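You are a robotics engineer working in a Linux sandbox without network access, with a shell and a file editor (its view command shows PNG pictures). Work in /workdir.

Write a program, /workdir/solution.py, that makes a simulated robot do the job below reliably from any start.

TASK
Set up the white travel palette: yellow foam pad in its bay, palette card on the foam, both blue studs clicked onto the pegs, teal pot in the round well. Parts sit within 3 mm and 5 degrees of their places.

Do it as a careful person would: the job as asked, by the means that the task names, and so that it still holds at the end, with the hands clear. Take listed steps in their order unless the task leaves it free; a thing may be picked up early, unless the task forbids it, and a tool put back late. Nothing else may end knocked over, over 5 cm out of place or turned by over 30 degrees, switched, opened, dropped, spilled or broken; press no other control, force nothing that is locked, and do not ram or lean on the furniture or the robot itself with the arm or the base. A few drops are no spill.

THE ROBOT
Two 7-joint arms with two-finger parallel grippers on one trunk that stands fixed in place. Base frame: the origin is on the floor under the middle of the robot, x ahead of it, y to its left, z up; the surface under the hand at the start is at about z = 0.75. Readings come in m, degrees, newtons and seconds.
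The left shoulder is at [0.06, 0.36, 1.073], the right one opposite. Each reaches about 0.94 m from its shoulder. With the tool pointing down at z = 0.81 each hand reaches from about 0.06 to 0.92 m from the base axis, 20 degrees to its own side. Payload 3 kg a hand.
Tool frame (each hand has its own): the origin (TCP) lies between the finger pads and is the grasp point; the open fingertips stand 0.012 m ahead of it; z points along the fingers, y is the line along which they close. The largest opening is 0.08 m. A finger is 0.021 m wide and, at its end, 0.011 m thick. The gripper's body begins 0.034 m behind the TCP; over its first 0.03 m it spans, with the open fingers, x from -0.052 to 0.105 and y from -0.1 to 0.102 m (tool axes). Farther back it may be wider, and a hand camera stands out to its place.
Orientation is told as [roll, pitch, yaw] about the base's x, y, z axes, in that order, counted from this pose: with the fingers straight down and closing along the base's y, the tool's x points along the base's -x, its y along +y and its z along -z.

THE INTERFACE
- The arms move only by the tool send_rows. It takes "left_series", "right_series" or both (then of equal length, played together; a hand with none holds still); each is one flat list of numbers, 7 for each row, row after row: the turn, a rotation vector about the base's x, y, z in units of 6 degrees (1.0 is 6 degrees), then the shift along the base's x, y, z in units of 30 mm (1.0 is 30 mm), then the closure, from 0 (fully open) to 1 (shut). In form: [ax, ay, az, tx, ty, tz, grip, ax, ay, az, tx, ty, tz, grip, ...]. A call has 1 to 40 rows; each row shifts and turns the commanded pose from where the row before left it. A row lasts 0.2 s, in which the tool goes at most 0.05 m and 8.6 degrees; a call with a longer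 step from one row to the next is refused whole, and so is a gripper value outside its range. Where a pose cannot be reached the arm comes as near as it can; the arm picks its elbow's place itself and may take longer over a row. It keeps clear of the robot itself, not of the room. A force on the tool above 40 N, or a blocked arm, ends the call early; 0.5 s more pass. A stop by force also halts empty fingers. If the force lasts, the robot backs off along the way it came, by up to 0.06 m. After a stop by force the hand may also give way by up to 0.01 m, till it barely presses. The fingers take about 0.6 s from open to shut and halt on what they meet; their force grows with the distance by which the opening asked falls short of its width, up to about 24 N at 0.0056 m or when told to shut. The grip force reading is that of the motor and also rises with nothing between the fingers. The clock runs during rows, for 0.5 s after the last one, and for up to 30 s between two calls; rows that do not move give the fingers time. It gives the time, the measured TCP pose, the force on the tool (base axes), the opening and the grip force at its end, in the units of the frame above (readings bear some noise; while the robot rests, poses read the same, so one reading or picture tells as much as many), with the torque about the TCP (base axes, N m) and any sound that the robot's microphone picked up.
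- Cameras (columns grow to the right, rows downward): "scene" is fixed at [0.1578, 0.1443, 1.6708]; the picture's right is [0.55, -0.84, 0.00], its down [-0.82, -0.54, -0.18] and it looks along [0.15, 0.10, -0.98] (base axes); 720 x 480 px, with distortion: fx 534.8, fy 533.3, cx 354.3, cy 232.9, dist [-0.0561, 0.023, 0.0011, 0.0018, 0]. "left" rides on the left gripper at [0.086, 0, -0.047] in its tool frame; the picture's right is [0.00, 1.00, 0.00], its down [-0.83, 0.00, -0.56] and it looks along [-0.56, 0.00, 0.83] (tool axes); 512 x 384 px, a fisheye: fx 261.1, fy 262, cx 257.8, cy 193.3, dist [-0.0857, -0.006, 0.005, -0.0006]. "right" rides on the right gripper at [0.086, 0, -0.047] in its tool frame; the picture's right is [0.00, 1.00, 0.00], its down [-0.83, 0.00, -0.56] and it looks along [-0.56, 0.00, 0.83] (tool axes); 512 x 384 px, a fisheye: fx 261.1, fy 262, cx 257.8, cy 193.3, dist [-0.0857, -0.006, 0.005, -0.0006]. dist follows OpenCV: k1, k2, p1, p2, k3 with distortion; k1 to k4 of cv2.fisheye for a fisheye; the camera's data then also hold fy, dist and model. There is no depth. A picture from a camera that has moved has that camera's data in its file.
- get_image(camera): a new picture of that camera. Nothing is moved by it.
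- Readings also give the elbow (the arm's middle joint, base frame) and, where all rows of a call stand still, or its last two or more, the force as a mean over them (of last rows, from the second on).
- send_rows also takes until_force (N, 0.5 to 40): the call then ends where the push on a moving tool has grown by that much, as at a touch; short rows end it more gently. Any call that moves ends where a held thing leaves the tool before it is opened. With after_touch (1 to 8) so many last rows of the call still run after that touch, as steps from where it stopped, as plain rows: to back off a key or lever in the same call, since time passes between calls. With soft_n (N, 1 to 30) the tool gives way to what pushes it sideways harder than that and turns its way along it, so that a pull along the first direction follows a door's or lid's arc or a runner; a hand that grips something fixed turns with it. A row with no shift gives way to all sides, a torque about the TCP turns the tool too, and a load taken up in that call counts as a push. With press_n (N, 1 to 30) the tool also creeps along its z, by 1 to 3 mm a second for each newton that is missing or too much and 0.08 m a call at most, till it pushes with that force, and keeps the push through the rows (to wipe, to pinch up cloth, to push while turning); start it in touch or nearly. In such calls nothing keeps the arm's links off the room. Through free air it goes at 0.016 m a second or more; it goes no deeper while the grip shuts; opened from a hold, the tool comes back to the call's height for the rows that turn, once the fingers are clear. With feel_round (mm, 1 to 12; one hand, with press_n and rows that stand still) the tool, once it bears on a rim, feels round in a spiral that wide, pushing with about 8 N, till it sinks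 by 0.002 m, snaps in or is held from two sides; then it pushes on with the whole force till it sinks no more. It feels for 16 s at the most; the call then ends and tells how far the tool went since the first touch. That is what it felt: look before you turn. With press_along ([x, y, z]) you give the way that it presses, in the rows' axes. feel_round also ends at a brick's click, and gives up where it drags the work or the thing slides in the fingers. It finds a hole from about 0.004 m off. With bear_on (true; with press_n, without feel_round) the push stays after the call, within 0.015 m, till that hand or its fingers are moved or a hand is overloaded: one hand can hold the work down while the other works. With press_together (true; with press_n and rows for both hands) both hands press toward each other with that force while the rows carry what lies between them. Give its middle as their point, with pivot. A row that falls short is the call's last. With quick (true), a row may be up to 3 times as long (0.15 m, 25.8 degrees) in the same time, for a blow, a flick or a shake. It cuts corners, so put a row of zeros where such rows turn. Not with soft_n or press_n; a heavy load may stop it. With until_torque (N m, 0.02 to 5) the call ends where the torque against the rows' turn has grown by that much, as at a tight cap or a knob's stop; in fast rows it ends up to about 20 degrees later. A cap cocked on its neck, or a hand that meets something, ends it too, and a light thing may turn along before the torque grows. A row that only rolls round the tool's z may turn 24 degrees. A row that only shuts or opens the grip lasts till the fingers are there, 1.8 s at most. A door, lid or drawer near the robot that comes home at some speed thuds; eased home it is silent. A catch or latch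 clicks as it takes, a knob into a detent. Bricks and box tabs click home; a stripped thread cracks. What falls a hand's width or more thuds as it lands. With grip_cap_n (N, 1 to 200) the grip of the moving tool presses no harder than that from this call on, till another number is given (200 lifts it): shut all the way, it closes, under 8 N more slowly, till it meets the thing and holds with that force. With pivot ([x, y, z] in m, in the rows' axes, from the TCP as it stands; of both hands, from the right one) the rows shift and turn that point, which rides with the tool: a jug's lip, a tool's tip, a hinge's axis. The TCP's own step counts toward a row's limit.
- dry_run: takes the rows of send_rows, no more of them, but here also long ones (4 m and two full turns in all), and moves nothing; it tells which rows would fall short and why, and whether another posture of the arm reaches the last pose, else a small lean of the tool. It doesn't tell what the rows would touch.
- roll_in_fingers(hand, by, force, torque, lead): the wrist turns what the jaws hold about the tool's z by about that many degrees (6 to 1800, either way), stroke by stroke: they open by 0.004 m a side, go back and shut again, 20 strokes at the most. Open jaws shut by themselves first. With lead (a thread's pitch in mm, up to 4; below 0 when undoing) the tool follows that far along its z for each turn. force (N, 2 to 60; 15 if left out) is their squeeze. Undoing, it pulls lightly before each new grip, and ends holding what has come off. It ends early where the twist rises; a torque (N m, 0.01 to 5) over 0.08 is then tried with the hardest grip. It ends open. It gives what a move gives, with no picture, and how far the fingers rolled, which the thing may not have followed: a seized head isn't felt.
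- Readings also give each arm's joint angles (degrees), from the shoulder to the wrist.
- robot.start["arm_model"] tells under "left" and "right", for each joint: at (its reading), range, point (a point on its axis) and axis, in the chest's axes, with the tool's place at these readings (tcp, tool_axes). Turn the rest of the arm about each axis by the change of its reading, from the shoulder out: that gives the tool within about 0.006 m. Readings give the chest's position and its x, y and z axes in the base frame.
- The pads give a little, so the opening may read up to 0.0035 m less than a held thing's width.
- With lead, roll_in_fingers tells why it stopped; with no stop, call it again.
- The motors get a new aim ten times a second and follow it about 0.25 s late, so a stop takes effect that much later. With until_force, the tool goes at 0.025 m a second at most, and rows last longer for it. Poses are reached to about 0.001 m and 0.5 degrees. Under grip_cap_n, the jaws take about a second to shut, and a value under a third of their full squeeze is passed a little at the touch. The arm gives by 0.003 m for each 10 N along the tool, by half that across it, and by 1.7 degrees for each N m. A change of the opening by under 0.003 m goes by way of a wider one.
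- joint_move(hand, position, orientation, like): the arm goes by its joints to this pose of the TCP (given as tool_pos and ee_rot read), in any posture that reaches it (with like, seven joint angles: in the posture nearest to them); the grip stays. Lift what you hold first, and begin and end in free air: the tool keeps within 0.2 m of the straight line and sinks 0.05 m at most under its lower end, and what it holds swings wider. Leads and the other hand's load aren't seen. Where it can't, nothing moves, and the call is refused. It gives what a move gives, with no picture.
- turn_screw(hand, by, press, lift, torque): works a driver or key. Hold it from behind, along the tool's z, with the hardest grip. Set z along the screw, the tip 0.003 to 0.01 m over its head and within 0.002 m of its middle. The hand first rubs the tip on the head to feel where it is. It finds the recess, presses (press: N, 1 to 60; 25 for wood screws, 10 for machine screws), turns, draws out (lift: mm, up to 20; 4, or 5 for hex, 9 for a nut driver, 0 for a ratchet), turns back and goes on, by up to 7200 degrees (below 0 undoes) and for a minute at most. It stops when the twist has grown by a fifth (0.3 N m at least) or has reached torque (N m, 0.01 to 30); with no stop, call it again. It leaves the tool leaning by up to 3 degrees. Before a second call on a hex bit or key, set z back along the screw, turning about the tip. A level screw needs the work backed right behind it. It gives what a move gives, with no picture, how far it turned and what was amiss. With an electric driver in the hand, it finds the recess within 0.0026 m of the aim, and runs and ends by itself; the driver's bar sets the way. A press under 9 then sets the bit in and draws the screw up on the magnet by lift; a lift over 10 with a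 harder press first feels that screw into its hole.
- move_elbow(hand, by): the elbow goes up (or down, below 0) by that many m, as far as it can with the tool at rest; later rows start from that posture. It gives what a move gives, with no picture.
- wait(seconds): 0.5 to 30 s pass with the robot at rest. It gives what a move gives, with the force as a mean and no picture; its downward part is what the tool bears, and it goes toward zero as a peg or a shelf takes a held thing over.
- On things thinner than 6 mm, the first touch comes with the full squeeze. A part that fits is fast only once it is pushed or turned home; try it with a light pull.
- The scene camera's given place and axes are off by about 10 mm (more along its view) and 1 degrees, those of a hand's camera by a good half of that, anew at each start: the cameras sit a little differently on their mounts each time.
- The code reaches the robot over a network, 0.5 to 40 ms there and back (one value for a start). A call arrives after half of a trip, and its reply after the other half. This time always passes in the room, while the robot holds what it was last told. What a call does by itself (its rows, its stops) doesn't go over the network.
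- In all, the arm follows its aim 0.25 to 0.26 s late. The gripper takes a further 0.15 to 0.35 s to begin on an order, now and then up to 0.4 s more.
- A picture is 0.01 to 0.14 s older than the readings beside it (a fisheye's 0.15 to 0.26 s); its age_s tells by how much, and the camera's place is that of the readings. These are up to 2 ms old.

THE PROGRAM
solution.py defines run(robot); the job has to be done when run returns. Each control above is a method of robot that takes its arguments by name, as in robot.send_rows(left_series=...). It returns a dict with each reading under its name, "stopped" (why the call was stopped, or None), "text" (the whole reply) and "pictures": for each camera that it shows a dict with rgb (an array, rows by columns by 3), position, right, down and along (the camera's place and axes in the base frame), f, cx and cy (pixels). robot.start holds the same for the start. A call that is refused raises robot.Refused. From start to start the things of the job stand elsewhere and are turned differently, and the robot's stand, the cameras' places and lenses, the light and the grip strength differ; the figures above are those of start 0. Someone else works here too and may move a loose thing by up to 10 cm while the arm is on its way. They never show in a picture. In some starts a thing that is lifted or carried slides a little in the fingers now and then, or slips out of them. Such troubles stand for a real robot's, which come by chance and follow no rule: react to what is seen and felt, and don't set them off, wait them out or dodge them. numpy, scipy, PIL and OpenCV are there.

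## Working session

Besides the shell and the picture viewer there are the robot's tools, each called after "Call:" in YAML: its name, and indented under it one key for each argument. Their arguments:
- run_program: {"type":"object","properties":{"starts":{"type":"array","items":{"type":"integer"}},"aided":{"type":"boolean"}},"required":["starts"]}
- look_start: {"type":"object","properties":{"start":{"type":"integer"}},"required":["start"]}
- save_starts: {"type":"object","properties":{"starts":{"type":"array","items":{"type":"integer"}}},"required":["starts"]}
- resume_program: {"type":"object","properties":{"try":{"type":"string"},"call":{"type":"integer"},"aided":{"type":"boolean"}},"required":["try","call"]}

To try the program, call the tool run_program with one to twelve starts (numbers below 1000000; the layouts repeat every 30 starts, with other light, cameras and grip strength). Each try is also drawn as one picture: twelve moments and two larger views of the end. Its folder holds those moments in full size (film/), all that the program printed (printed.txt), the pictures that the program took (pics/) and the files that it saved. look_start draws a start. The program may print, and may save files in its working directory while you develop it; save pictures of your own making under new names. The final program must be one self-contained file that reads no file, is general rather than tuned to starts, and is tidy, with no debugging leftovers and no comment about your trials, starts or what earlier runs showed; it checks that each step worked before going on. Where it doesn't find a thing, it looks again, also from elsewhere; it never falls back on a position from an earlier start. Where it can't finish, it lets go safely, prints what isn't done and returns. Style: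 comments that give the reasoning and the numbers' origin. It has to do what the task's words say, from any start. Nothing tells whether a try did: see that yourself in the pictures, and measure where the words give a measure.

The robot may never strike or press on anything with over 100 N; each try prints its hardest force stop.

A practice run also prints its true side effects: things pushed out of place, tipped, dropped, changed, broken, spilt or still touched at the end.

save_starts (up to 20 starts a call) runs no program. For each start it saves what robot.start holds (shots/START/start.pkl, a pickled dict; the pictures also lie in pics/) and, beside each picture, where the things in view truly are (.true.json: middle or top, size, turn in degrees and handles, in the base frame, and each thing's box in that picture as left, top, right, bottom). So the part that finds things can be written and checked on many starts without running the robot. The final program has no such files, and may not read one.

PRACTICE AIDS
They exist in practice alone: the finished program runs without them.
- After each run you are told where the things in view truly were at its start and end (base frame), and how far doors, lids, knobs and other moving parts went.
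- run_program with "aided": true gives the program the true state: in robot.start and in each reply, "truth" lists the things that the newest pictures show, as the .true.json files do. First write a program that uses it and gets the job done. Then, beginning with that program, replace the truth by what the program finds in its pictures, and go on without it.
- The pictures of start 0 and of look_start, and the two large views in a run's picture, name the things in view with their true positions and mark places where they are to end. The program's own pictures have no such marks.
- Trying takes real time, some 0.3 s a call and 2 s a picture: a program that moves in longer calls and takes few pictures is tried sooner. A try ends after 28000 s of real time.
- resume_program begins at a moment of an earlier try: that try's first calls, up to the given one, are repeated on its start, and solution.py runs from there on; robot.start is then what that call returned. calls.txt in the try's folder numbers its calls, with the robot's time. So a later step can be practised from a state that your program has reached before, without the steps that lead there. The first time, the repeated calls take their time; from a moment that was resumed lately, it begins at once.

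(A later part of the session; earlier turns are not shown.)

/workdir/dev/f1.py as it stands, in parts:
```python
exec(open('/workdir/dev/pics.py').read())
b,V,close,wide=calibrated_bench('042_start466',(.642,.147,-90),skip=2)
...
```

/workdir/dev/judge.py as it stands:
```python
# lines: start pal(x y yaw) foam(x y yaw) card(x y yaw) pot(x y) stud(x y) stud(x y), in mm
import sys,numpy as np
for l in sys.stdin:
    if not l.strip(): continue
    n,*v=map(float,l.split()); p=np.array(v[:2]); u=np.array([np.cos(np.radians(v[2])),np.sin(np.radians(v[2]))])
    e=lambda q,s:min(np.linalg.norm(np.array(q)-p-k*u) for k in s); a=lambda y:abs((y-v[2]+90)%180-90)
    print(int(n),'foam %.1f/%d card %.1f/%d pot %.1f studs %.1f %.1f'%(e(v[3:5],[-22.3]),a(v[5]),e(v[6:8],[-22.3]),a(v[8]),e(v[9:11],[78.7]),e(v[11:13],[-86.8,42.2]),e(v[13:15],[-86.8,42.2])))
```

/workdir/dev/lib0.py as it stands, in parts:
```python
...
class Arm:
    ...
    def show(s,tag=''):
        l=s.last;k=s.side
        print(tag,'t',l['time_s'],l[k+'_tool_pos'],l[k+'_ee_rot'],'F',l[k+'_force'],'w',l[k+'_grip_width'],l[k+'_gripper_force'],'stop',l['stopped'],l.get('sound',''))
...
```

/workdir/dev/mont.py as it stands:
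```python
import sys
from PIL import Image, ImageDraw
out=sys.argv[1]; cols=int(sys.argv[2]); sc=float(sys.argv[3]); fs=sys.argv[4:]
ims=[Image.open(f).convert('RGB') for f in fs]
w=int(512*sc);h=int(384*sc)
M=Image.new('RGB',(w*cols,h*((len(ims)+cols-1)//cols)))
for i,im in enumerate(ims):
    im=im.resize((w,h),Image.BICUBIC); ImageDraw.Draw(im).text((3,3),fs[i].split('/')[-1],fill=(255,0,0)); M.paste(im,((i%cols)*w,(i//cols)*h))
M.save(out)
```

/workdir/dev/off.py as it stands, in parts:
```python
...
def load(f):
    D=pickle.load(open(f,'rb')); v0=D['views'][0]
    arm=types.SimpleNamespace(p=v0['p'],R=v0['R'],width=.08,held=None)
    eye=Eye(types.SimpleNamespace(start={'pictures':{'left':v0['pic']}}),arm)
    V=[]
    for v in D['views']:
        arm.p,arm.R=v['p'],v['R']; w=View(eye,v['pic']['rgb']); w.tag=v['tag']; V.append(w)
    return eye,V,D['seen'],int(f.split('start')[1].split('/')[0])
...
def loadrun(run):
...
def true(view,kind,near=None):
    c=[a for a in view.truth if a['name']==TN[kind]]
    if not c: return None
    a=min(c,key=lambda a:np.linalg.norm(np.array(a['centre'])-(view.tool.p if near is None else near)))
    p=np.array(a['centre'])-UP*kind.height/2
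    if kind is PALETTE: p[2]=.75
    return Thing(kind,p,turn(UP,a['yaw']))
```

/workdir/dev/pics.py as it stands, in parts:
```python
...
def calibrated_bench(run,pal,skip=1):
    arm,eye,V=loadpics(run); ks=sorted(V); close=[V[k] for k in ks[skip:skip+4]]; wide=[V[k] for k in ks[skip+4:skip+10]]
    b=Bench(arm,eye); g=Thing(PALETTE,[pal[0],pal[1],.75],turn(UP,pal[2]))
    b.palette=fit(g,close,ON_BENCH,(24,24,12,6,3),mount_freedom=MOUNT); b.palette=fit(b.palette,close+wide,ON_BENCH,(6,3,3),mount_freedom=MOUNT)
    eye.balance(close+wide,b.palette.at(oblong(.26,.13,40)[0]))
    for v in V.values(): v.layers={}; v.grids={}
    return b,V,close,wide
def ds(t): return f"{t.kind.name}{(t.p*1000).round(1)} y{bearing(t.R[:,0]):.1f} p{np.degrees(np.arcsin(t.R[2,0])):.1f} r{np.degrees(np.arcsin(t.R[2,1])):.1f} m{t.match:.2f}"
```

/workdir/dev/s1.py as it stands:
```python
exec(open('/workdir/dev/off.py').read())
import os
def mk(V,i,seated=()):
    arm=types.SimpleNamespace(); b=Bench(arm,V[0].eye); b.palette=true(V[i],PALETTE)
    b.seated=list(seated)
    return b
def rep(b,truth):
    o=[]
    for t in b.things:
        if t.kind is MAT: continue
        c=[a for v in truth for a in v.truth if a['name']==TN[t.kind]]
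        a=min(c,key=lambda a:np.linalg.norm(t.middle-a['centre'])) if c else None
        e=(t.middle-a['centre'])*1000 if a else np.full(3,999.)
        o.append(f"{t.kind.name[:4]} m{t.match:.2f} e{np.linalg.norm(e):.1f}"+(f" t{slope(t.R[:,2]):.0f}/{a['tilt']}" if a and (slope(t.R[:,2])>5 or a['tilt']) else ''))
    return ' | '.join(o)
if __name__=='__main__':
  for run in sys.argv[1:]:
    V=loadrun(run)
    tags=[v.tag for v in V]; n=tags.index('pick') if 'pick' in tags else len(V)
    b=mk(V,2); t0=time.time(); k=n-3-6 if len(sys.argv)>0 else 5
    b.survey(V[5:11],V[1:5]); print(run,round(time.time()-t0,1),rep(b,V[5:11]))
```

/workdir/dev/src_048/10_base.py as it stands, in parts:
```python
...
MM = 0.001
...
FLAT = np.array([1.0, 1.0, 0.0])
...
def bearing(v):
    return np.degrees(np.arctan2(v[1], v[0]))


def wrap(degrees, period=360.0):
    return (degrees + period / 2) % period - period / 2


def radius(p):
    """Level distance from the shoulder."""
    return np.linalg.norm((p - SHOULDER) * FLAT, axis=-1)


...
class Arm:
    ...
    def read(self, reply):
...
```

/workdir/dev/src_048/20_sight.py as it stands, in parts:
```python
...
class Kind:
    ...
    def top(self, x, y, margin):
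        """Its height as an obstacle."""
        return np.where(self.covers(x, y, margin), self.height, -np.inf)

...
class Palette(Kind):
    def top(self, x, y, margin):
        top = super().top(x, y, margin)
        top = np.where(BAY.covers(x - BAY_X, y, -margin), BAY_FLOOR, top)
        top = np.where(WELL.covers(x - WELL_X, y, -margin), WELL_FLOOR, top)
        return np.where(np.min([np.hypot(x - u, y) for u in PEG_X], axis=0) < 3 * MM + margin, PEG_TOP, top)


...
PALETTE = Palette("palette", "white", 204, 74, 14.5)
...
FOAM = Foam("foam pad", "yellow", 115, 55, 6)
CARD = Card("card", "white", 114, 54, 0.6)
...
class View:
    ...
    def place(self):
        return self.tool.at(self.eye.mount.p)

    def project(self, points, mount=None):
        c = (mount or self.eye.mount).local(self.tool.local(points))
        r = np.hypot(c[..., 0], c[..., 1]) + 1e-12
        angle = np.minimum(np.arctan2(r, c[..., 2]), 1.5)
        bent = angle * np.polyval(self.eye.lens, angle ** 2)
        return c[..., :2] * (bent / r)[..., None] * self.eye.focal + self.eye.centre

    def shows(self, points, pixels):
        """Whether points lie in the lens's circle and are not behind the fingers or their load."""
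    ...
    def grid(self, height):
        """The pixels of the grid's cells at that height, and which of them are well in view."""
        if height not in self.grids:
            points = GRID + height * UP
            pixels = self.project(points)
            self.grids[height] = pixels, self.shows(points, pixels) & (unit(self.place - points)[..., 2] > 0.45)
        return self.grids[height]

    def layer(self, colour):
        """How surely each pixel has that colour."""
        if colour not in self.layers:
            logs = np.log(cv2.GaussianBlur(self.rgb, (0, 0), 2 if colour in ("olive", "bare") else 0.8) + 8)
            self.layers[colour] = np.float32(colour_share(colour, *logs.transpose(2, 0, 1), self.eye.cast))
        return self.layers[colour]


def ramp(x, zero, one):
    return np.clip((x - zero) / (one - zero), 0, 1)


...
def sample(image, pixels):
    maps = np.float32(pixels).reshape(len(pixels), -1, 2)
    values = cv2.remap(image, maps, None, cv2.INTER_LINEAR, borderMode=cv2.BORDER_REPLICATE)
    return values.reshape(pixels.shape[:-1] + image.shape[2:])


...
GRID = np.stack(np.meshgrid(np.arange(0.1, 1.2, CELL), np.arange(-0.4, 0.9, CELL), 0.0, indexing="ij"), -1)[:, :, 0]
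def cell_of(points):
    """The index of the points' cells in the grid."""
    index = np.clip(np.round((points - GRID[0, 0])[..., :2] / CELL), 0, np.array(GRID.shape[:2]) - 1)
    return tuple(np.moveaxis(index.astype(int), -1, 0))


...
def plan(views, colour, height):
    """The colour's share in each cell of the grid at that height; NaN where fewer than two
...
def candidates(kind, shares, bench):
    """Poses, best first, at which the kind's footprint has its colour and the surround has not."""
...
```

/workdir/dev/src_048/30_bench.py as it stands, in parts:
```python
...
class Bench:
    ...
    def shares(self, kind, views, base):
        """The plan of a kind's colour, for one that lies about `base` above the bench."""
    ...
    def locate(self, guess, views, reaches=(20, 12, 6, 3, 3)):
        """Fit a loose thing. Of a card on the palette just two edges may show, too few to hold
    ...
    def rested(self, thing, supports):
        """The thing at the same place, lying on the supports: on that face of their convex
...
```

```bash
cd /workdir; python3 dev/judge.py <<'EOF'
1068 661 55 75 655 33 75 656 33 75 681 131 639 -28 672 95
1069 447 150 -87 446 171 93 446 172 -87 451 71 449 108 442 235
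1070 629 164 -88 628 185 -88 628 186 93 632 85 626 250 631 122
1071 655 118 -95 656 140 85 657 140 85 649 40 651 76 662 203
1072 631 120 -79 627 142 -79 627 141 -79 646 43 615 204 639 79
1073 481 283 -92 482 305 88 482 305 -92 479 205 480 241 484 369
1074 640 189 91 641 167 -89 641 167 -89 639 267 640 231 642 103
1075 577 230 -88 577 252 92 576 251 92 580 151 574 316 579 188
1076 633 203 -92 635 225 -92 634 224 -92 631 123 636 289 632 161
1077 526 174 -91 526 196 89 526 196 90 525 95 526 132 527 260
1078 501 251 86 500 230 -95 500 229 -94 508 330 495 166 505 293
1079 350 302 77 345 281 77 345 281 -102 367 380 359 343 331 218
EOF
for d in runs/048_start*; do echo "$(basename $d) printed: $(wc -c < $d/printed.txt) snaps $(grep -ci snap $d/calls.txt)"; done; head -5 runs/048_start1072/calls.txt; ls runs/048_start1072
```

```text
1068 foam 0.5/0 card 0.9/0 pot 0.4 studs 1.0 0.8
1069 foam 1.3/0 card 0.3/0 pot 0.4 studs 0.3 1.7
1070 foam 1.3/0 card 0.4/1 pot 0.4 studs 0.7 0.6
1071 foam 1.0/0 card 0.2/0 pot 0.9 studs 0.3 1.6
1072 foam 0.3/0 card 0.9/0 pot 0.3 studs 1.3 0.4
1073 foam 0.4/0 card 0.4/0 pot 1.0 studs 0.5 0.7
1074 foam 0.7/0 card 0.7/0 pot 0.8 studs 0.8 0.9
1075 foam 0.8/0 card 1.3/0 pot 0.4 studs 0.7 0.6
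1076 foam 1.3/0 card 1.3/0 pot 1.5 studs 0.7 0.5
1077 foam 0.5/0 card 0.5/1 pot 0.5 studs 0.8 0.9
1078 foam 1.4/1 card 0.6/0 pot 1.6 studs 1.6 1.1
1079 foam 0.7/0 card 0.7/1 pot 1.5 studs 0.5 0.8
048_start1068 printed: 0 snaps 0
048_start1069 printed: 0 snaps 0
048_start1070 printed: 0 snaps 0
048_start1071 printed: 0 snaps 0
048_start1072 printed: 0 snaps 0
048_start1073 printed: 0 snaps 0
048_start1074 printed: 0 snaps 0
048_start1075 printed: 0 snaps 0
048_start1076 printed: 0 snaps 0
048_start1077 printed: 0 snaps 0
048_start1078 printed: 0 snaps 0
048_start1079 printed: 0 snaps 0
1 2.8 s send_rows
2 5.9 s send_rows
3 5.9 s get_image
4 10.1 s send_rows
5 10.1 s get_image
calls.txt
film
film.png
pics
printed.txt
solution.py
```

View /workdir/runs/048_start1072/film.png

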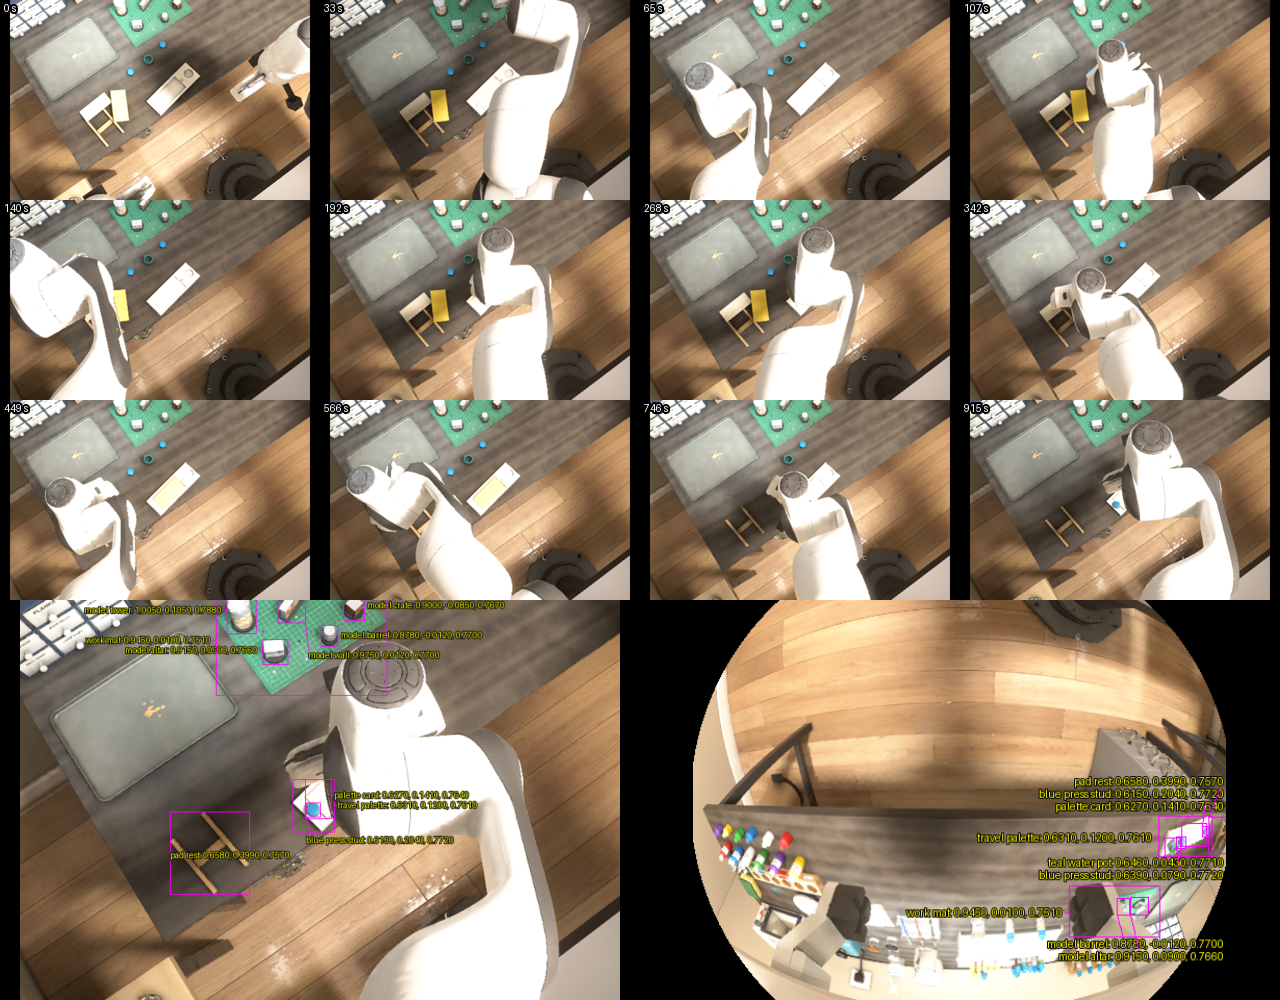

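```bash
cd /workdir; cat dev/pics.py | head -40; python3 - <<'EOF'
import json,glob,numpy as np
for run in ('048_start1072','048_start1076'):
    T=[l.split() for l in open(f'runs/{run}/calls.txt')]
    t=[x[1] for x in T if x[-1]=='get_image']
    F=sorted(glob.glob(f'runs/{run}/pics/*left.json'))
    print(run,len(F),len(t))
    out=[]
    for k,f in enumerate(F):
        J=json.load(open(f)); p=np.array(J['position']); a=np.array(J['along']); h=p+a*(0.75-p[2])/a[2]
        out.append(f"{k}@{t[k-(len(F)-len(t))] if k>=len(F)-len(t) else 0}:{h[0]:.2f},{h[1]:.2f},z{p[2]:.2f}")
    print(' '.join(out[:75]))
EOF
```

```text
# views from the pics/ folder of any run (no log needed)
exec(open('/workdir/dev/off.py').read())
import json,os
from PIL import Image
def loadpics(run):
    d=f'/workdir/runs/{run}/pics/'; V={}
    def pic(f):
        j=json.load(open(f[:-4]+'.json')); j={k:(np.array(v) if isinstance(v,list) else v) for k,v in j.items()}; j['rgb']=np.array(Image.open(f).convert('RGB')); return j
    fs=sorted(glob.glob(d+'*_left.png'),key=lambda f:int(os.path.basename(f).split('_')[0]))
    axes=lambda j:Rot.from_matrix(np.array([j[k] for k in('right','down','along')]).T).as_matrix()
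    p0=pic(fs[0]); R0=axes(p0)@Rot.from_matrix(EYE_AXES).as_matrix().T
    arm=types.SimpleNamespace(p=p0['position']-R0@EYE,R=R0,width=.08,held=None,popped=False)
    eye=Eye(types.SimpleNamespace(start={'pictures':{'left':p0}}),arm); m=eye.mount
    for f in fs[1:]:
        j=pic(f); arm.R=axes(j)@m.R.T; arm.p=j['position']-arm.R@m.p
        V[int(os.path.basename(f).split('_')[0])]=View(eye,j['rgb'])
    return arm,eye,V
def calibrated_bench(run,pal,skip=1):
    arm,eye,V=loadpics(run); ks=sorted(V); close=[V[k] for k in ks[skip:skip+4]]; wide=[V[k] for k in ks[skip+4:skip+10]]
    b=Bench(arm,eye); g=Thing(PALETTE,[pal[0],pal[1],.75],turn(UP,pal[2]))
    b.palette=fit(g,close,ON_BENCH,(24,24,12,6,3),mount_freedom=MOUNT); b.palette=fit(b.palette,close+wide,ON_BENCH,(6,3,3),mount_freedom=MOUNT)
    eye.balance(close+wide,b.palette.at(oblong(.26,.13,40)[0]))
    for v in V.values(): v.layers={}; v.grids={}
    return b,V,close,wide
def ds(t): return f"{t.kind.name}{(t.p*1000).round(1)} y{bearing(t.R[:,0]):.1f} p{np.degrees(np.arcsin(t.R[2,0])):.1f} r{np.degrees(np.arcsin(t.R[2,1])):.1f} m{t.match:.2f}"
048_start1072 128 127
0@0:0.62,0.43,z1.15 1@5.9:0.62,0.17,z1.05 2@10.1:0.68,0.05,z1.05 3@16.1:0.64,0.18,z0.90 4@20.3:0.66,0.06,z0.88 5@24.4:0.61,0.07,z0.94 6@28.8:0.58,0.16,z0.88 7@33.0:0.75,-0.09,z1.05 8@36.2:0.64,0.18,z1.05 9@39.4:0.64,0.38,z1.05 10@45.3:0.87,0.40,z1.05 11@48.3:0.86,0.15,z1.05 12@51.3:0.91,-0.14,z1.05 13@59.7:0.75,0.43,z0.89 14@64.9:0.75,0.37,z0.89 15@69.9:0.70,0.40,z0.89 16@73.7:0.67,0.42,z0.89 17@78.7:0.72,0.39,z0.89 18@83.8:0.72,0.45,z0.89 19@115.0:0.68,0.12,z0.91 20@119.2:0.64,0.10,z0.91 21@124.0:0.59,0.13,z0.91 22@127.7:0.75,-0.09,z1.05 23@130.8:0.64,0.18,z1.05 24@134.0:0.64,0.38,z1.05 25@140.0:0.87,0.41,z1.05 26@142.9:0.86,0.15,z1.05 27@145.9:0.91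,-0.14,z1.05 28@154.3:0.75,0.43,z0.89 29@159.5:0.75,0.37,z0.89 30@164.5:0.70,0.40,z0.89 31@168.3:0.67,0.42,z0.89 32@173.2:0.72,0.39,z0.89 33@178.4:0.72,0.46,z0.89 34@192.1:0.68,0.12,z0.91 35@196.2:0.64,0.10,z0.91 36@201.0:0.59,0.13,z0.91 37@204.8:0.77,-0.06,z1.05 38@207.8:0.77,0.16,z1.05 39@210.9:0.71,0.38,z1.05 40@216.9:0.94,0.41,z1.05 41@219.9:0.91,0.15,z1.05 42@222.6:0.84,-0.06,z1.05 43@231.0:0.71,0.34,z0.89 44@236.2:0.70,0.28,z0.89 45@241.2:0.65,0.32,z0.89 46@246.3:0.88,0.07,z0.94 47@251.1:0.93,-0.02,z0.89 48@255.9:1.01,0.09,z0.89 49@267.5:0.67,0.12,z0.91 50@271.7:0.64,0.10,z0.91 51@276.5:0.59,0.13,z0.91 52@289.4:0.55,-0.02,z1.05 53@292.6:0.54,0.18,z1.05 54@295.7:0.54,0.38,z1.05 55@301.7:0.76,0.40,z1.05 56@304.6:0.76,0.14,z1.05 57@307.6:0.75,-0.11,z1.05 58@321.4:0.72,0.35,z0.90 59@326.1:0.70,0.27,z0.90 60@330.7:0.65,0.32,z0.90 61@342.1:0.67,0.33,z0.84 62@349.6:0.67,0.33,z0.84 63@353.9:0.62,0.16,z0.85 64@372.9:0.67,0.12,z0.91 65@377.0:0.64,0.10,z0.91 66@381.8:0.59,0.13,z0.91 67@407.6:0.76,0.42,z0.90 68@412.4:0.75,0.35,z0.90 69@416.9:0.69,0.39,z0.90 70@454.3:0.73,0.42,z0.86 71@474.9:0.58,0.13,z0.91 72@479.6:0.64,0.10,z0.91 73@483.8:0.67,0.12,z0.91 74@487.6:0.91,-0.14,z1.05
048_start1076 118 117
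0@0:0.58,0.34,z1.04 1@5.3:0.62,0.18,z1.05 2@9.4:0.69,0.16,z1.05 3@15.2:0.65,0.27,z0.90 4@19.4:0.66,0.15,z0.88 5@23.5:0.62,0.15,z0.93 6@27.9:0.59,0.25,z0.88 7@32.1:0.70,0.02,z1.05 8@35.2:0.64,0.25,z1.05 9@38.2:0.64,0.45,z1.05 10@44.1:0.87,0.50,z1.05 11@47.1:0.87,0.24,z1.05 12@50.0:0.86,-0.02,z1.05 13@79.4:0.59,0.43,z0.91 14@84.0:0.66,0.39,z0.91 15@88.7:0.66,0.48,z0.91 16@127.6:0.65,0.44,z0.84 17@145.3:0.59,0.21,z0.91 18@150.1:0.65,0.18,z0.91 19@154.3:0.67,0.21,z0.91 20@157.9:0.86,-0.01,z1.05 21@160.8:0.87,0.24,z1.05 22@163.8:0.87,0.50,z1.05 23@169.7:0.65,0.45,z1.05 24@172.7:0.64,0.25,z1.05 25@175.8:0.70,0.03,z1.05 26@189.1:0.59,0.43,z0.91 27@193.6:0.66,0.40,z0.90 28@198.4:0.66,0.48,z0.91 29@234.3:0.63,0.42,z0.84 30@252.4:0.67,0.21,z0.91 31@256.5:0.65,0.18,z0.91 32@261.3:0.59,0.21,z0.91 33@265.1:0.70,0.02,z1.05 34@268.3:0.64,0.25,z1.05 35@271.2:0.64,0.45,z1.05 36@277.2:0.87,0.50,z1.05 37@280.1:0.87,0.24,z1.05 38@283.1:0.86,-0.02,z1.05 39@296.7:0.66,0.48,z0.90 40@301.5:0.66,0.39,z0.90 41@306.1:0.59,0.43,z0.90 42@339.0:0.65,0.45,z0.84 43@346.7:0.65,0.45,z0.83 44@352.4:0.73,0.18,z0.85 45@367.4:0.69,0.18,z0.90 46@372.0:0.73,0.13,z0.90 47@376.8:0.77,0.20,z0.90 48@383.9:0.73,0.20,z0.84 49@391.3:0.73,0.20,z0.83 50@394.5:0.63,0.24,z0.85 51@407.0:0.59,0.21,z0.91 52@411.7:0.65,0.18,z0.91 53@415.9:0.67,0.21,z0.91 54@441.6:0.81,0.23,z0.90 55@446.3:0.88,0.17,z0.90 56@451.1:0.89,0.25,z0.90 57@458.4:0.82,0.22,z0.83 58@470.3:0.82,0.22,z0.82 59@480.3:0.67,0.20,z0.91 60@484.5:0.65,0.18,z0.91 61@489.2:0.59,0.20,z0.91 62@493.0:0.70,0.02,z1.05 63@496.1:0.64,0.25,z1.05 64@499.1:0.64,0.45,z1.05 65@505.0:0.87,0.49,z1.05 66@508.0:0.87,0.24,z1.05 67@510.9:0.86,-0.02,z1.05 68@526.1:0.88,0.16,z0.89 69@530.9:0.84,0.09,z0.89 70@535.7:0.78,0.15,z0.89 71@545.5:0.78,0.15,z0.83 72@554.1:0.78,0.15,z0.83 73@558.8:0.63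,0.25,z0.85 74@571.9:0.59,0.21,z0.91
```

```bash
cd /workdir; ls runs/048_start1072/pics | head -8; python3 dev/mont.py dev/v.png 3 0.8 $(ls runs/048_start1072/pics/*_left.png | sort -t_ -k2 | sed -n '9,12p;44,45p') ; cat dev/off.py | head -70
```

```text
000_left.json
000_left.png
000_right.json
000_right.png
000_scene.json
000_scene.png
004_left.json
004_left.png
# offline harness
import sys,glob,pickle,types,time,numpy as np,cv2
np.set_printoptions(suppress=True,linewidth=200,precision=2)
for f in sorted(glob.glob('/workdir/src/*.py')): exec(compile(open(f).read(),f,'exec'))
FILES=sorted(glob.glob('/workdir/runs/01[01]_start*/data.pkl'))
def load(f):
    D=pickle.load(open(f,'rb')); v0=D['views'][0]
    arm=types.SimpleNamespace(p=v0['p'],R=v0['R'],width=.08,held=None)
    eye=Eye(types.SimpleNamespace(start={'pictures':{'left':v0['pic']}}),arm)
    V=[]
    for v in D['views']:
        arm.p,arm.R=v['p'],v['R']; w=View(eye,v['pic']['rgb']); w.tag=v['tag']; V.append(w)
    return eye,V,D['seen'],int(f.split('start')[1].split('/')[0])
def draw(view,things,box=None,zoom=1):
    im=cv2.resize(view.rgb.astype(np.uint8),None,fx=zoom,fy=zoom,interpolation=cv2.INTER_CUBIC)
    for t in things:
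        for _,pts,*_ in t.kind.edges(t.local(view.place)):
            for u in view.project(t.at(pts)): cv2.circle(im,tuple(int(round(a)) for a in (u+.5)*zoom-.5),1,(255,0,0),-1)
    if box is not None:
        c=((view.project(things[0].middle)+.5)*zoom).astype(int); im=cv2.getRectSubPix(im,(box,box) if np.isscalar(box) else box,tuple(map(float,c)))
    return im
def show(ims,cols,out='/workdir/dev/v.png'):
    ims=list(ims)
    while len(ims)%cols: ims.append(ims[0]*0)
    cv2.imwrite(out,np.vstack([np.hstack(ims[i:i+cols]) for i in range(0,len(ims),cols)])[...,::-1])
def calibrated(f):
    eye,V,seen,n=load(f); t=seen['travel palette']
    pal=Thing(PALETTE,[t['centre'][0]+.003,t['centre'][1]-.002,.75],turn(UP,t['yaw']+1))
    pal=fit(pal,V[2:6],(20,20,0,0,0,10),(24,24,12,6,3),mount_freedom=(8,8,8,1,1,1))
    pal=fit(pal,V[1:],(20,20,0,0,0,10),(6,3,3),mount_freedom=(8,8,8,1,1,1))
    eye.balance(V[2:6],pal.at(oblong(.26,.13,40)[0]))
    for v in V: v.layers={}
    return eye,V,seen,n,pal
def ortho(v,c,yaw,z,w,h,res):
    u,t=np.meshgrid(np.arange(-w/2,w/2,res),-np.arange(-h/2,h/2,res))
    X=np.stack([u,t,0*u],-1)@turn(UP,yaw).T+[c[0],c[1],z]
    px=v.project(X).astype(np.float32)
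    return cv2.remap(v.rgb,px[...,0],px[...,1],cv2.INTER_CUBIC).clip(0,255).astype(np.uint8)

NAMES={'palette':['travel palette'],'foam pad':['yellow foam pad'],'card':['palette card'],'stud':['stud0','stud1'],'pot':['teal water pot'],'pad rest':['pad rest'],'lid':['palette lid'],'cutting mat':['work mat']}
def err(t,seen):
    c=[seen[k] for k in NAMES[t.kind.name] if k in seen]
    if not c: return np.full(3,999.),0,0
    tr=min(c,key=lambda a:np.linalg.norm(np.array(a['centre'])-t.middle))
    return (t.middle-tr['centre'])*1000, 0 if t.kind.is_round else wrap(bearing(t.R[:,0])-tr['yaw']-(90 if t.kind is REST else 0),180), tr['tilt']

def loadrun(run):
    D=pickle.load(open(f'/workdir/runs/{run}/data.pkl','rb'))['views']; v0=D[0]
    arm=types.SimpleNamespace(p=v0['p'],R=v0['R'],width=.08,held=None)
    eye=Eye(types.SimpleNamespace(start={'pictures':{'left':v0['pic']}}),arm)
    eye.mount=Thing(None,*D[-1]['mount']); eye.cast=D[-1]['cast']; V=[]
    for v in D:
        h=v.get('held'); arm.held=h and Thing({k.name:k for k in (FOAM,CARD,STUD,POT)}[h[0]],h[1],h[2])
        arm.p,arm.R,arm.width=v['p'],v['R'],v['width']; w=View(eye,v['pic']['rgb']); w.tag=v['tag']; w.truth=v['truth']; V.append(w)
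    return V
TN={PALETTE:'travel palette',FOAM:'yellow foam pad',CARD:'palette card',STUD:'blue press stud',POT:'teal water pot',REST:'pad rest',LID:'palette lid'}
def true(view,kind,near=None):
    c=[a for a in view.truth if a['name']==TN[kind]]
    if not c: return None
    a=min(c,key=lambda a:np.linalg.norm(np.array(a['centre'])-(view.tool.p if near is None else near)))
    p=np.array(a['centre'])-UP*kind.height/2
    if kind is PALETTE: p[2]=.75
    return Thing(kind,p,turn(UP,a['yaw']))
```

View /workdir/dev/v.png

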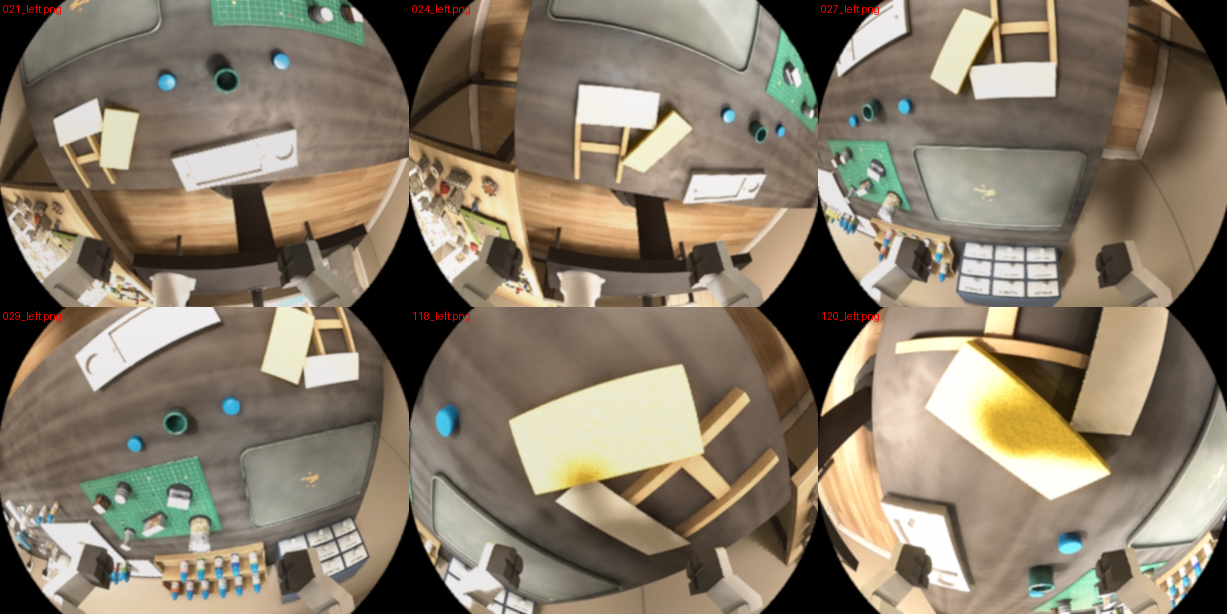

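```bash
cd /workdir; cat > dev/w2.py <<'EOF'
exec(open('/workdir/dev/pics.py').read())
b,V,close,wide=calibrated_bench('048_start1072',(.631,.12,-79),skip=2)
ks=sorted(V); print(b.palette.match,b.eye.cast)
pick=lambda a,c:[V[k] for k in ks[a-1:c]]
sets={'w1':wide,'w2':pick(22,27),'w3':pick(37,42),'w4':pick(52,57),'c3':pick(43,45)}
ims=[]
for n,W in sets.items():
    sh=b.shares(FOAM,W,0.0)
    c=cell_of(np.array([.69,.315,0])); ims.append(cv2.resize(np.uint8(np.nan_to_num(sh[c[0]-50:c[0]+50,c[1]-50:c[1]+50],nan=.3)*255),None,fx=2.4,fy=2.4)[...,None].repeat(3,2))
    print(n,[ds(g) for g in candidates(FOAM,sh,.75)])
    for g in candidates(FOAM,sh,.75)[:1]:
        g=b.rested(g,[b.palette]); g.p[2]=max(g.p[2],.755); t=b.locate(g,W); print('   ->',ds(t),t.evidence)
    print('   card',[ds(g) for g in candidates(CARD,b.shares(CARD,W,0.),.75)])
for v in wide+sets['c3']:
    p=np.array([[.69,.315,.764]]); px=v.project(p); print(v.shows(p,px),sample(cv2.blur(v.rgb,(5,5)),px[None])[0,0],sample(v.layer('yellow'),px[None]))
show(ims,5)
EOF
python3 dev/w2.py
```

```text
0.9356617647058824 [-0.14  0.14]
w1 ['foam pad[1195.  360.  750.] y90.4 p0.0 r0.0 m0.28']
   -> foam pad[1183.2  373.7  774. ] y92.7 p1.4 r25.5 m0.89 61.333333333333336
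   card ['card[732.5 400.  750. ] y98.2 p0.0 r0.0 m0.58', 'card[1197.5  302.5  750. ] y0.0 p0.0 r0.0 m0.55', 'card[1197.5  387.5  750. ] y0.0 p0.0 r0.0 m0.45', 'card[702.5 425.  750. ] y7.0 p0.0 r0.0 m0.42']
w2 ['foam pad[1192.5  357.5  750. ] y76.5 p0.0 r0.0 m0.28']
   -> foam pad[1205.9  360.1  762.5] y79.1 p-2.7 r25.7 m0.38 17.333333333333332
   card ['card[732.5 400.  750. ] y98.2 p0.0 r0.0 m0.57', 'card[1197.5  300.   750. ] y0.0 p0.0 r0.0 m0.55', 'card[702.5 425.  750. ] y7.0 p0.0 r0.0 m0.41', 'card[737.5 362.5 750. ] y98.2 p0.0 r0.0 m0.41']
w3 ['foam pad[712.5 320.  750. ] y125.2 p0.0 r0.0 m0.35']
   -> foam pad[721.5 298.1 759.1] y151.9 p-4.0 r-11.7 m0.44 32.33333333333333
   card ['card[687.5 312.5 750. ] y154.4 p0.0 r0.0 m0.66', 'card[1197.5  302.5  750. ] y0.0 p0.0 r0.0 m0.64', 'card[1197.5  385.   750. ] y0.0 p0.0 r0.0 m0.51', 'card[730.  187.5 750. ] y0.0 p0.0 r0.0 m0.50']
w4 ['foam pad[687.5 300.  750. ] y153.0 p0.0 r0.0 m0.56', 'foam pad[657.5 337.5 750. ] y76.5 p0.0 r0.0 m0.54', 'foam pad[725.  312.5 750. ] y69.6 p0.0 r0.0 m0.48', 'foam pad[695. 340. 750.] y153.0 p0.0 r0.0 m0.42']
   -> foam pad[689.9 314.7 757.7] y154.0 p0.2 r-18.0 m0.99 202.33333333333334
   card ['card[735.  392.5 750. ] y98.2 p0.0 r0.0 m0.69', 'card[690.  312.5 750. ] y154.4 p0.0 r0.0 m0.55', 'card[505.  567.5 750. ] y0.0 p0.0 r0.0 m0.52', 'card[532.5 597.5 750. ] y91.2 p0.0 r0.0 m0.51']
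c3 ['foam pad[705. 315. 750.] y146.1 p0.0 r0.0 m0.69', 'foam pad[675. 340. 750.] y139.1 p0.0 r0.0 m0.39', 'foam pad[737.5 295.  750. ] y146.1 p0.0 r0.0 m0.34']
   -> foam pad[692.9 318.5 752.4] y149.3 p-6.2 r-15.2 m0.40 36.333333333333336
   card ['card[735. 390. 750.] y98.2 p0.0 r0.0 m0.64', 'card[605. 290. 750.] y98.2 p0.0 r0.0 m0.44', 'card[745.  262.5 750. ] y84.2 p0.0 r0.0 m0.40', 'card[740.  352.5 750. ] y98.2 p0.0 r0.0 m0.40']
[False] [225.64 201.75  90.75] [[1.]]
[ True] [226.91 224.73 195.76] [[0.16]]
[ True] [243.34 241.03 208.66] [[0.21]]
[ True] [235.46 233.42 201.24] [[0.22]]
[ True] [238.31 236.11 206.8 ] [[0.14]]
[False] [0.88 0.24 0.31] [[0.]]
[ True] [234.07 231.82 204.29] [[0.11]]
[ True] [212.1  165.85  50.07] [[1.]]
[ True] [236.46 233.74 181.91] [[0.59]]
```

View /workdir/dev/v.png

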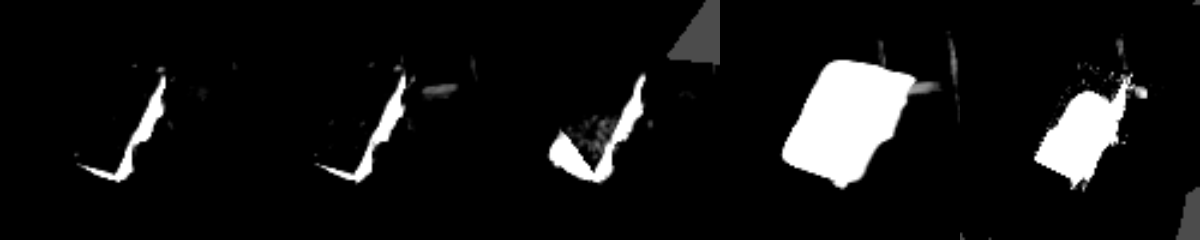

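```bash
cd /workdir; cat > dev/w2.py <<'EOF'
exec(open('/workdir/dev/pics.py').read())
b,V,close,wide=calibrated_bench('048_start1072',(.631,.12,-79),skip=2)
ks=sorted(V)
pick=lambda a,c:[V[k] for k in ks[a-1:c]]
sets={'w1':wide,'w3':pick(37,42),'c1':pick(13,15),'c2':pick(16,18),'c3':pick(43,45)}
ims=[];im2=[]
def crop(sh):
    c=cell_of(np.array([.70,.34,0])); return cv2.resize(np.uint8(np.nan_to_num(sh[c[0]-50:c[0]+50,c[1]-50:c[1]+50],nan=.3)*255),None,fx=2.4,fy=2.4)[...,None].repeat(3,2)
for n,W in sets.items():
    ims.append(crop(b.shares(CARD,W,0.0))); im2.append(crop(b.shares(FOAM,W,0.0)))
im3=[crop(plan([v],'white',.76)) for v in wide[1:]]
show(ims+im2+im3,5)
EOF
python3 dev/w2.py; cat dev/a7.py
```

```text
# offline regression of the first survey in every saved run
exec(open('/workdir/dev/s1.py').read().split("if __name__")[0])
import os
seen=set()
def stub(self,wide,region): print('   [bleached fallback]',end='')
Bench.find_bleached_foam=stub
for run in sys.argv[1:]:
    run=os.path.basename(run)
    V=loadrun(run)
    hi=[i for i,v in enumerate(V) if v.tag=='views' and v.place[2]>.98]
    st=[i for i in hi if all(i+k in hi for k in range(6)) and i>=4 and V[i-1].place[2]<.98]
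    if not st: continue
    k=st[1] if run=='026_start160' else st[0]
    wide=V[k:k+6]; b=mk(V,k-2); b.survey(wide,V[k-4:k])
    print(run,rep(b,wide),flush=True)
```

View /workdir/dev/v.png

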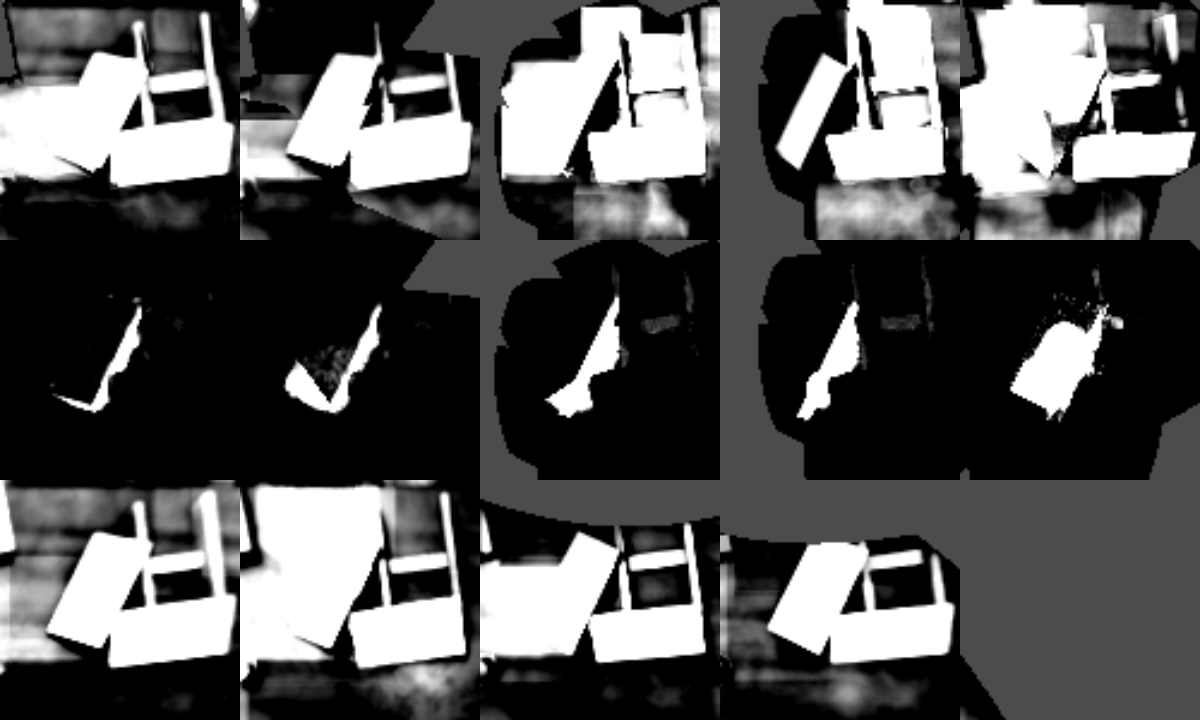

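```bash
cd /workdir; nproc; grep -c find_bleached_foam runs/*/log.txt | grep -v ':0'; ls runs/*/data.pkl | wc -l; ls -d runs/0[34]*/ | wc -l; du -sh runs; cat dev/s1.py | head -40
```

```text
2
runs/027_start162/log.txt:1
runs/027_start169/log.txt:1
runs/040_start393/log.txt:1
runs/042_start423/log.txt:1
runs/045_start621/log.txt:1
145
156
11G	runs
exec(open('/workdir/dev/off.py').read())
import os
def mk(V,i,seated=()):
    arm=types.SimpleNamespace(); b=Bench(arm,V[0].eye); b.palette=true(V[i],PALETTE)
    b.seated=list(seated)
    return b
def rep(b,truth):
    o=[]
    for t in b.things:
        if t.kind is MAT: continue
        c=[a for v in truth for a in v.truth if a['name']==TN[t.kind]]
        a=min(c,key=lambda a:np.linalg.norm(t.middle-a['centre'])) if c else None
        e=(t.middle-a['centre'])*1000 if a else np.full(3,999.)
        o.append(f"{t.kind.name[:4]} m{t.match:.2f} e{np.linalg.norm(e):.1f}"+(f" t{slope(t.R[:,2]):.0f}/{a['tilt']}" if a and (slope(t.R[:,2])>5 or a['tilt']) else ''))
    return ' | '.join(o)
if __name__=='__main__':
  for run in sys.argv[1:]:
    V=loadrun(run)
    tags=[v.tag for v in V]; n=tags.index('pick') if 'pick' in tags else len(V)
    b=mk(V,2); t0=time.time(); k=n-3-6 if len(sys.argv)>0 else 5
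    b.survey(V[5:11],V[1:5]); print(run,round(time.time()-t0,1),rep(b,V[5:11]))
```

```bash
cd /workdir; cat > dev/w3.py <<'EOF'
# regression of the white plan: rank and score of the true card among the candidates, old plan and new
exec(open('/workdir/dev/s1.py').read().split("if __name__")[0])
old=plan
def lighter(share,seen,lo,hi):
    lit=np.where(seen,cv2.blur(share,(3,3)),np.float32(99))
    return ramp(share-cv2.morphologyEx(lit,cv2.MORPH_OPEN,np.ones((49,49))),lo,hi)
def variants(views,height):
    S=[[],[],[]]
    for view in views:
        pixels,seen=view.grid(height); w=sample(view.layer('white'),pixels); g=sample(view.layer('light'),pixels)
        a=lighter(w,seen,.3,.8)
        for s,x in zip(S,(a,np.minimum(a,lighter(g,seen,.3,.8)),np.minimum(a,lighter(g,seen,.2,.6)))): s.append(np.where(seen,x,np.nan))
    out=[]
    for stack in S:
        count=np.sum(~np.isnan(stack),axis=0)
        median=np.take_along_axis(np.sort(stack,axis=0),np.where(count>2,count//2,0)[None],0)[0]
        out.append(np.where(count>=2,median,np.nan))
    return out
for run in sys.argv[1:]:
    run=run.split('/')[1]
    try: V=loadrun(run)
    except Exception as e: continue
    hi=[i for i,v in enumerate(V) if v.tag=='views' and v.place[2]>.98]
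    st=[i for i in hi if all(i+k in hi for k in range(6)) and i>=4 and V[i-1].place[2]<.98]
    for k in st[:2]:
        wide=V[k:k+6]; T=[true(v,CARD) for v in wide]; T=[t for t in T if t]; P=true(V[k-2],PALETTE); F=[t for t in (true(v,FOAM) for v in wide) if t]
        if not T or P is None or P.top(T[-1].p,.01)>0: continue
        c=T[-1]; o=[]
        for sh in variants(wide,.76):
            sh[P.top(GRID,4*MM)>0]=np.nan
            if F: sh[F[-1].top(GRID,3*MM)>0]=np.nan
            sh=np.where((radius(GRID)<.92)&(GRID[...,0]<P.p[0]+.38)&(GRID[...,0]>P.p[0]-.1),sh,0)
            C=candidates(CARD,sh,.75); d=[np.linalg.norm((g.p-c.p)*FLAT)*1000 for g in C]
            i=int(np.argmin(d)) if d else -1
            o+=[i,round(float(C[i].match),2),round(d[i]),round(abs(wrap(bearing(C[i].R[:,0])-bearing(c.R[:,0]),180)))] if d else [-1,0,999,99]
        print(run,k,*o,flush=True)
EOF
ls runs/02[6-9]*/data.pkl runs/0[34]*/data.pkl > /tmp/list; wc -l /tmp/list; split -n l/2 /tmp/list /tmp/part_; time (python3 dev/w3.py $(cat /tmp/part_aa) > /tmp/w3a.txt 2>/tmp/e1 & python3 dev/w3.py $(cat /tmp/part_ab) > /tmp/w3b.txt 2>/tmp/e2; wait); tail -3 /tmp/e1 /tmp/e2; cat /tmp/w3a.txt /tmp/w3b.txt > /tmp/w3.txt; python3 - <<'EOF'
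import numpy as np
L=[l.split() for l in open('/tmp/w3.txt')]; A=np.array([l[2:] for l in L],float).reshape(-1,3,4); print(len(A))
for j in range(3):
    a=A[:,j]; print(j,'miss',np.sum((a[:,2]>15)|(a[:,3]>12)),'rank>0',np.sum(a[:,0]>0),'score',a[:,1].mean().round(3),np.percentile(a[:,1],5),'d50/95',np.percentile(a[:,2],[50,95]))
for l,a in zip(L,A):
    if ((a[:,2]>12)|(a[:,3]>10)).any(): print(*l)
EOF
```

```text
101 /tmp/list
167
0 miss 7 rank>0 14 score 0.702 0.44 d50/95 [3. 7.]
1 miss 5 rank>0 17 score 0.726 0.433 d50/95 [2. 6.]
2 miss 6 rank>0 19 score 0.705 0.44 d50/95 [3.  6.7]
026_start165 5 1 0.41 76 52 2 0.4 74 52 1 0.43 74 52
032_start341 29 1 0.43 243 72 1 0.46 243 72 1 0.44 243 72
042_start434 28 3 0.4 26 38 0 0.54 1 3 3 0.41 3 3
042_start435 6 0 0.42 74 52 1 0.44 83 59 2 0.43 81 59
044_start618 18 2 0.37 43 71 2 0.36 45 71 3 0.37 45 71
045_start606 6 2 0.48 156 72 2 0.43 3 3 2 0.49 158 79
045_start615 6 0 0.44 92 25 2 0.4 83 59 2 0.42 83 59
real	5m20.980s
user	9m14.152s
sys	0m15.115s
tail: option used in invalid context -- 3
```

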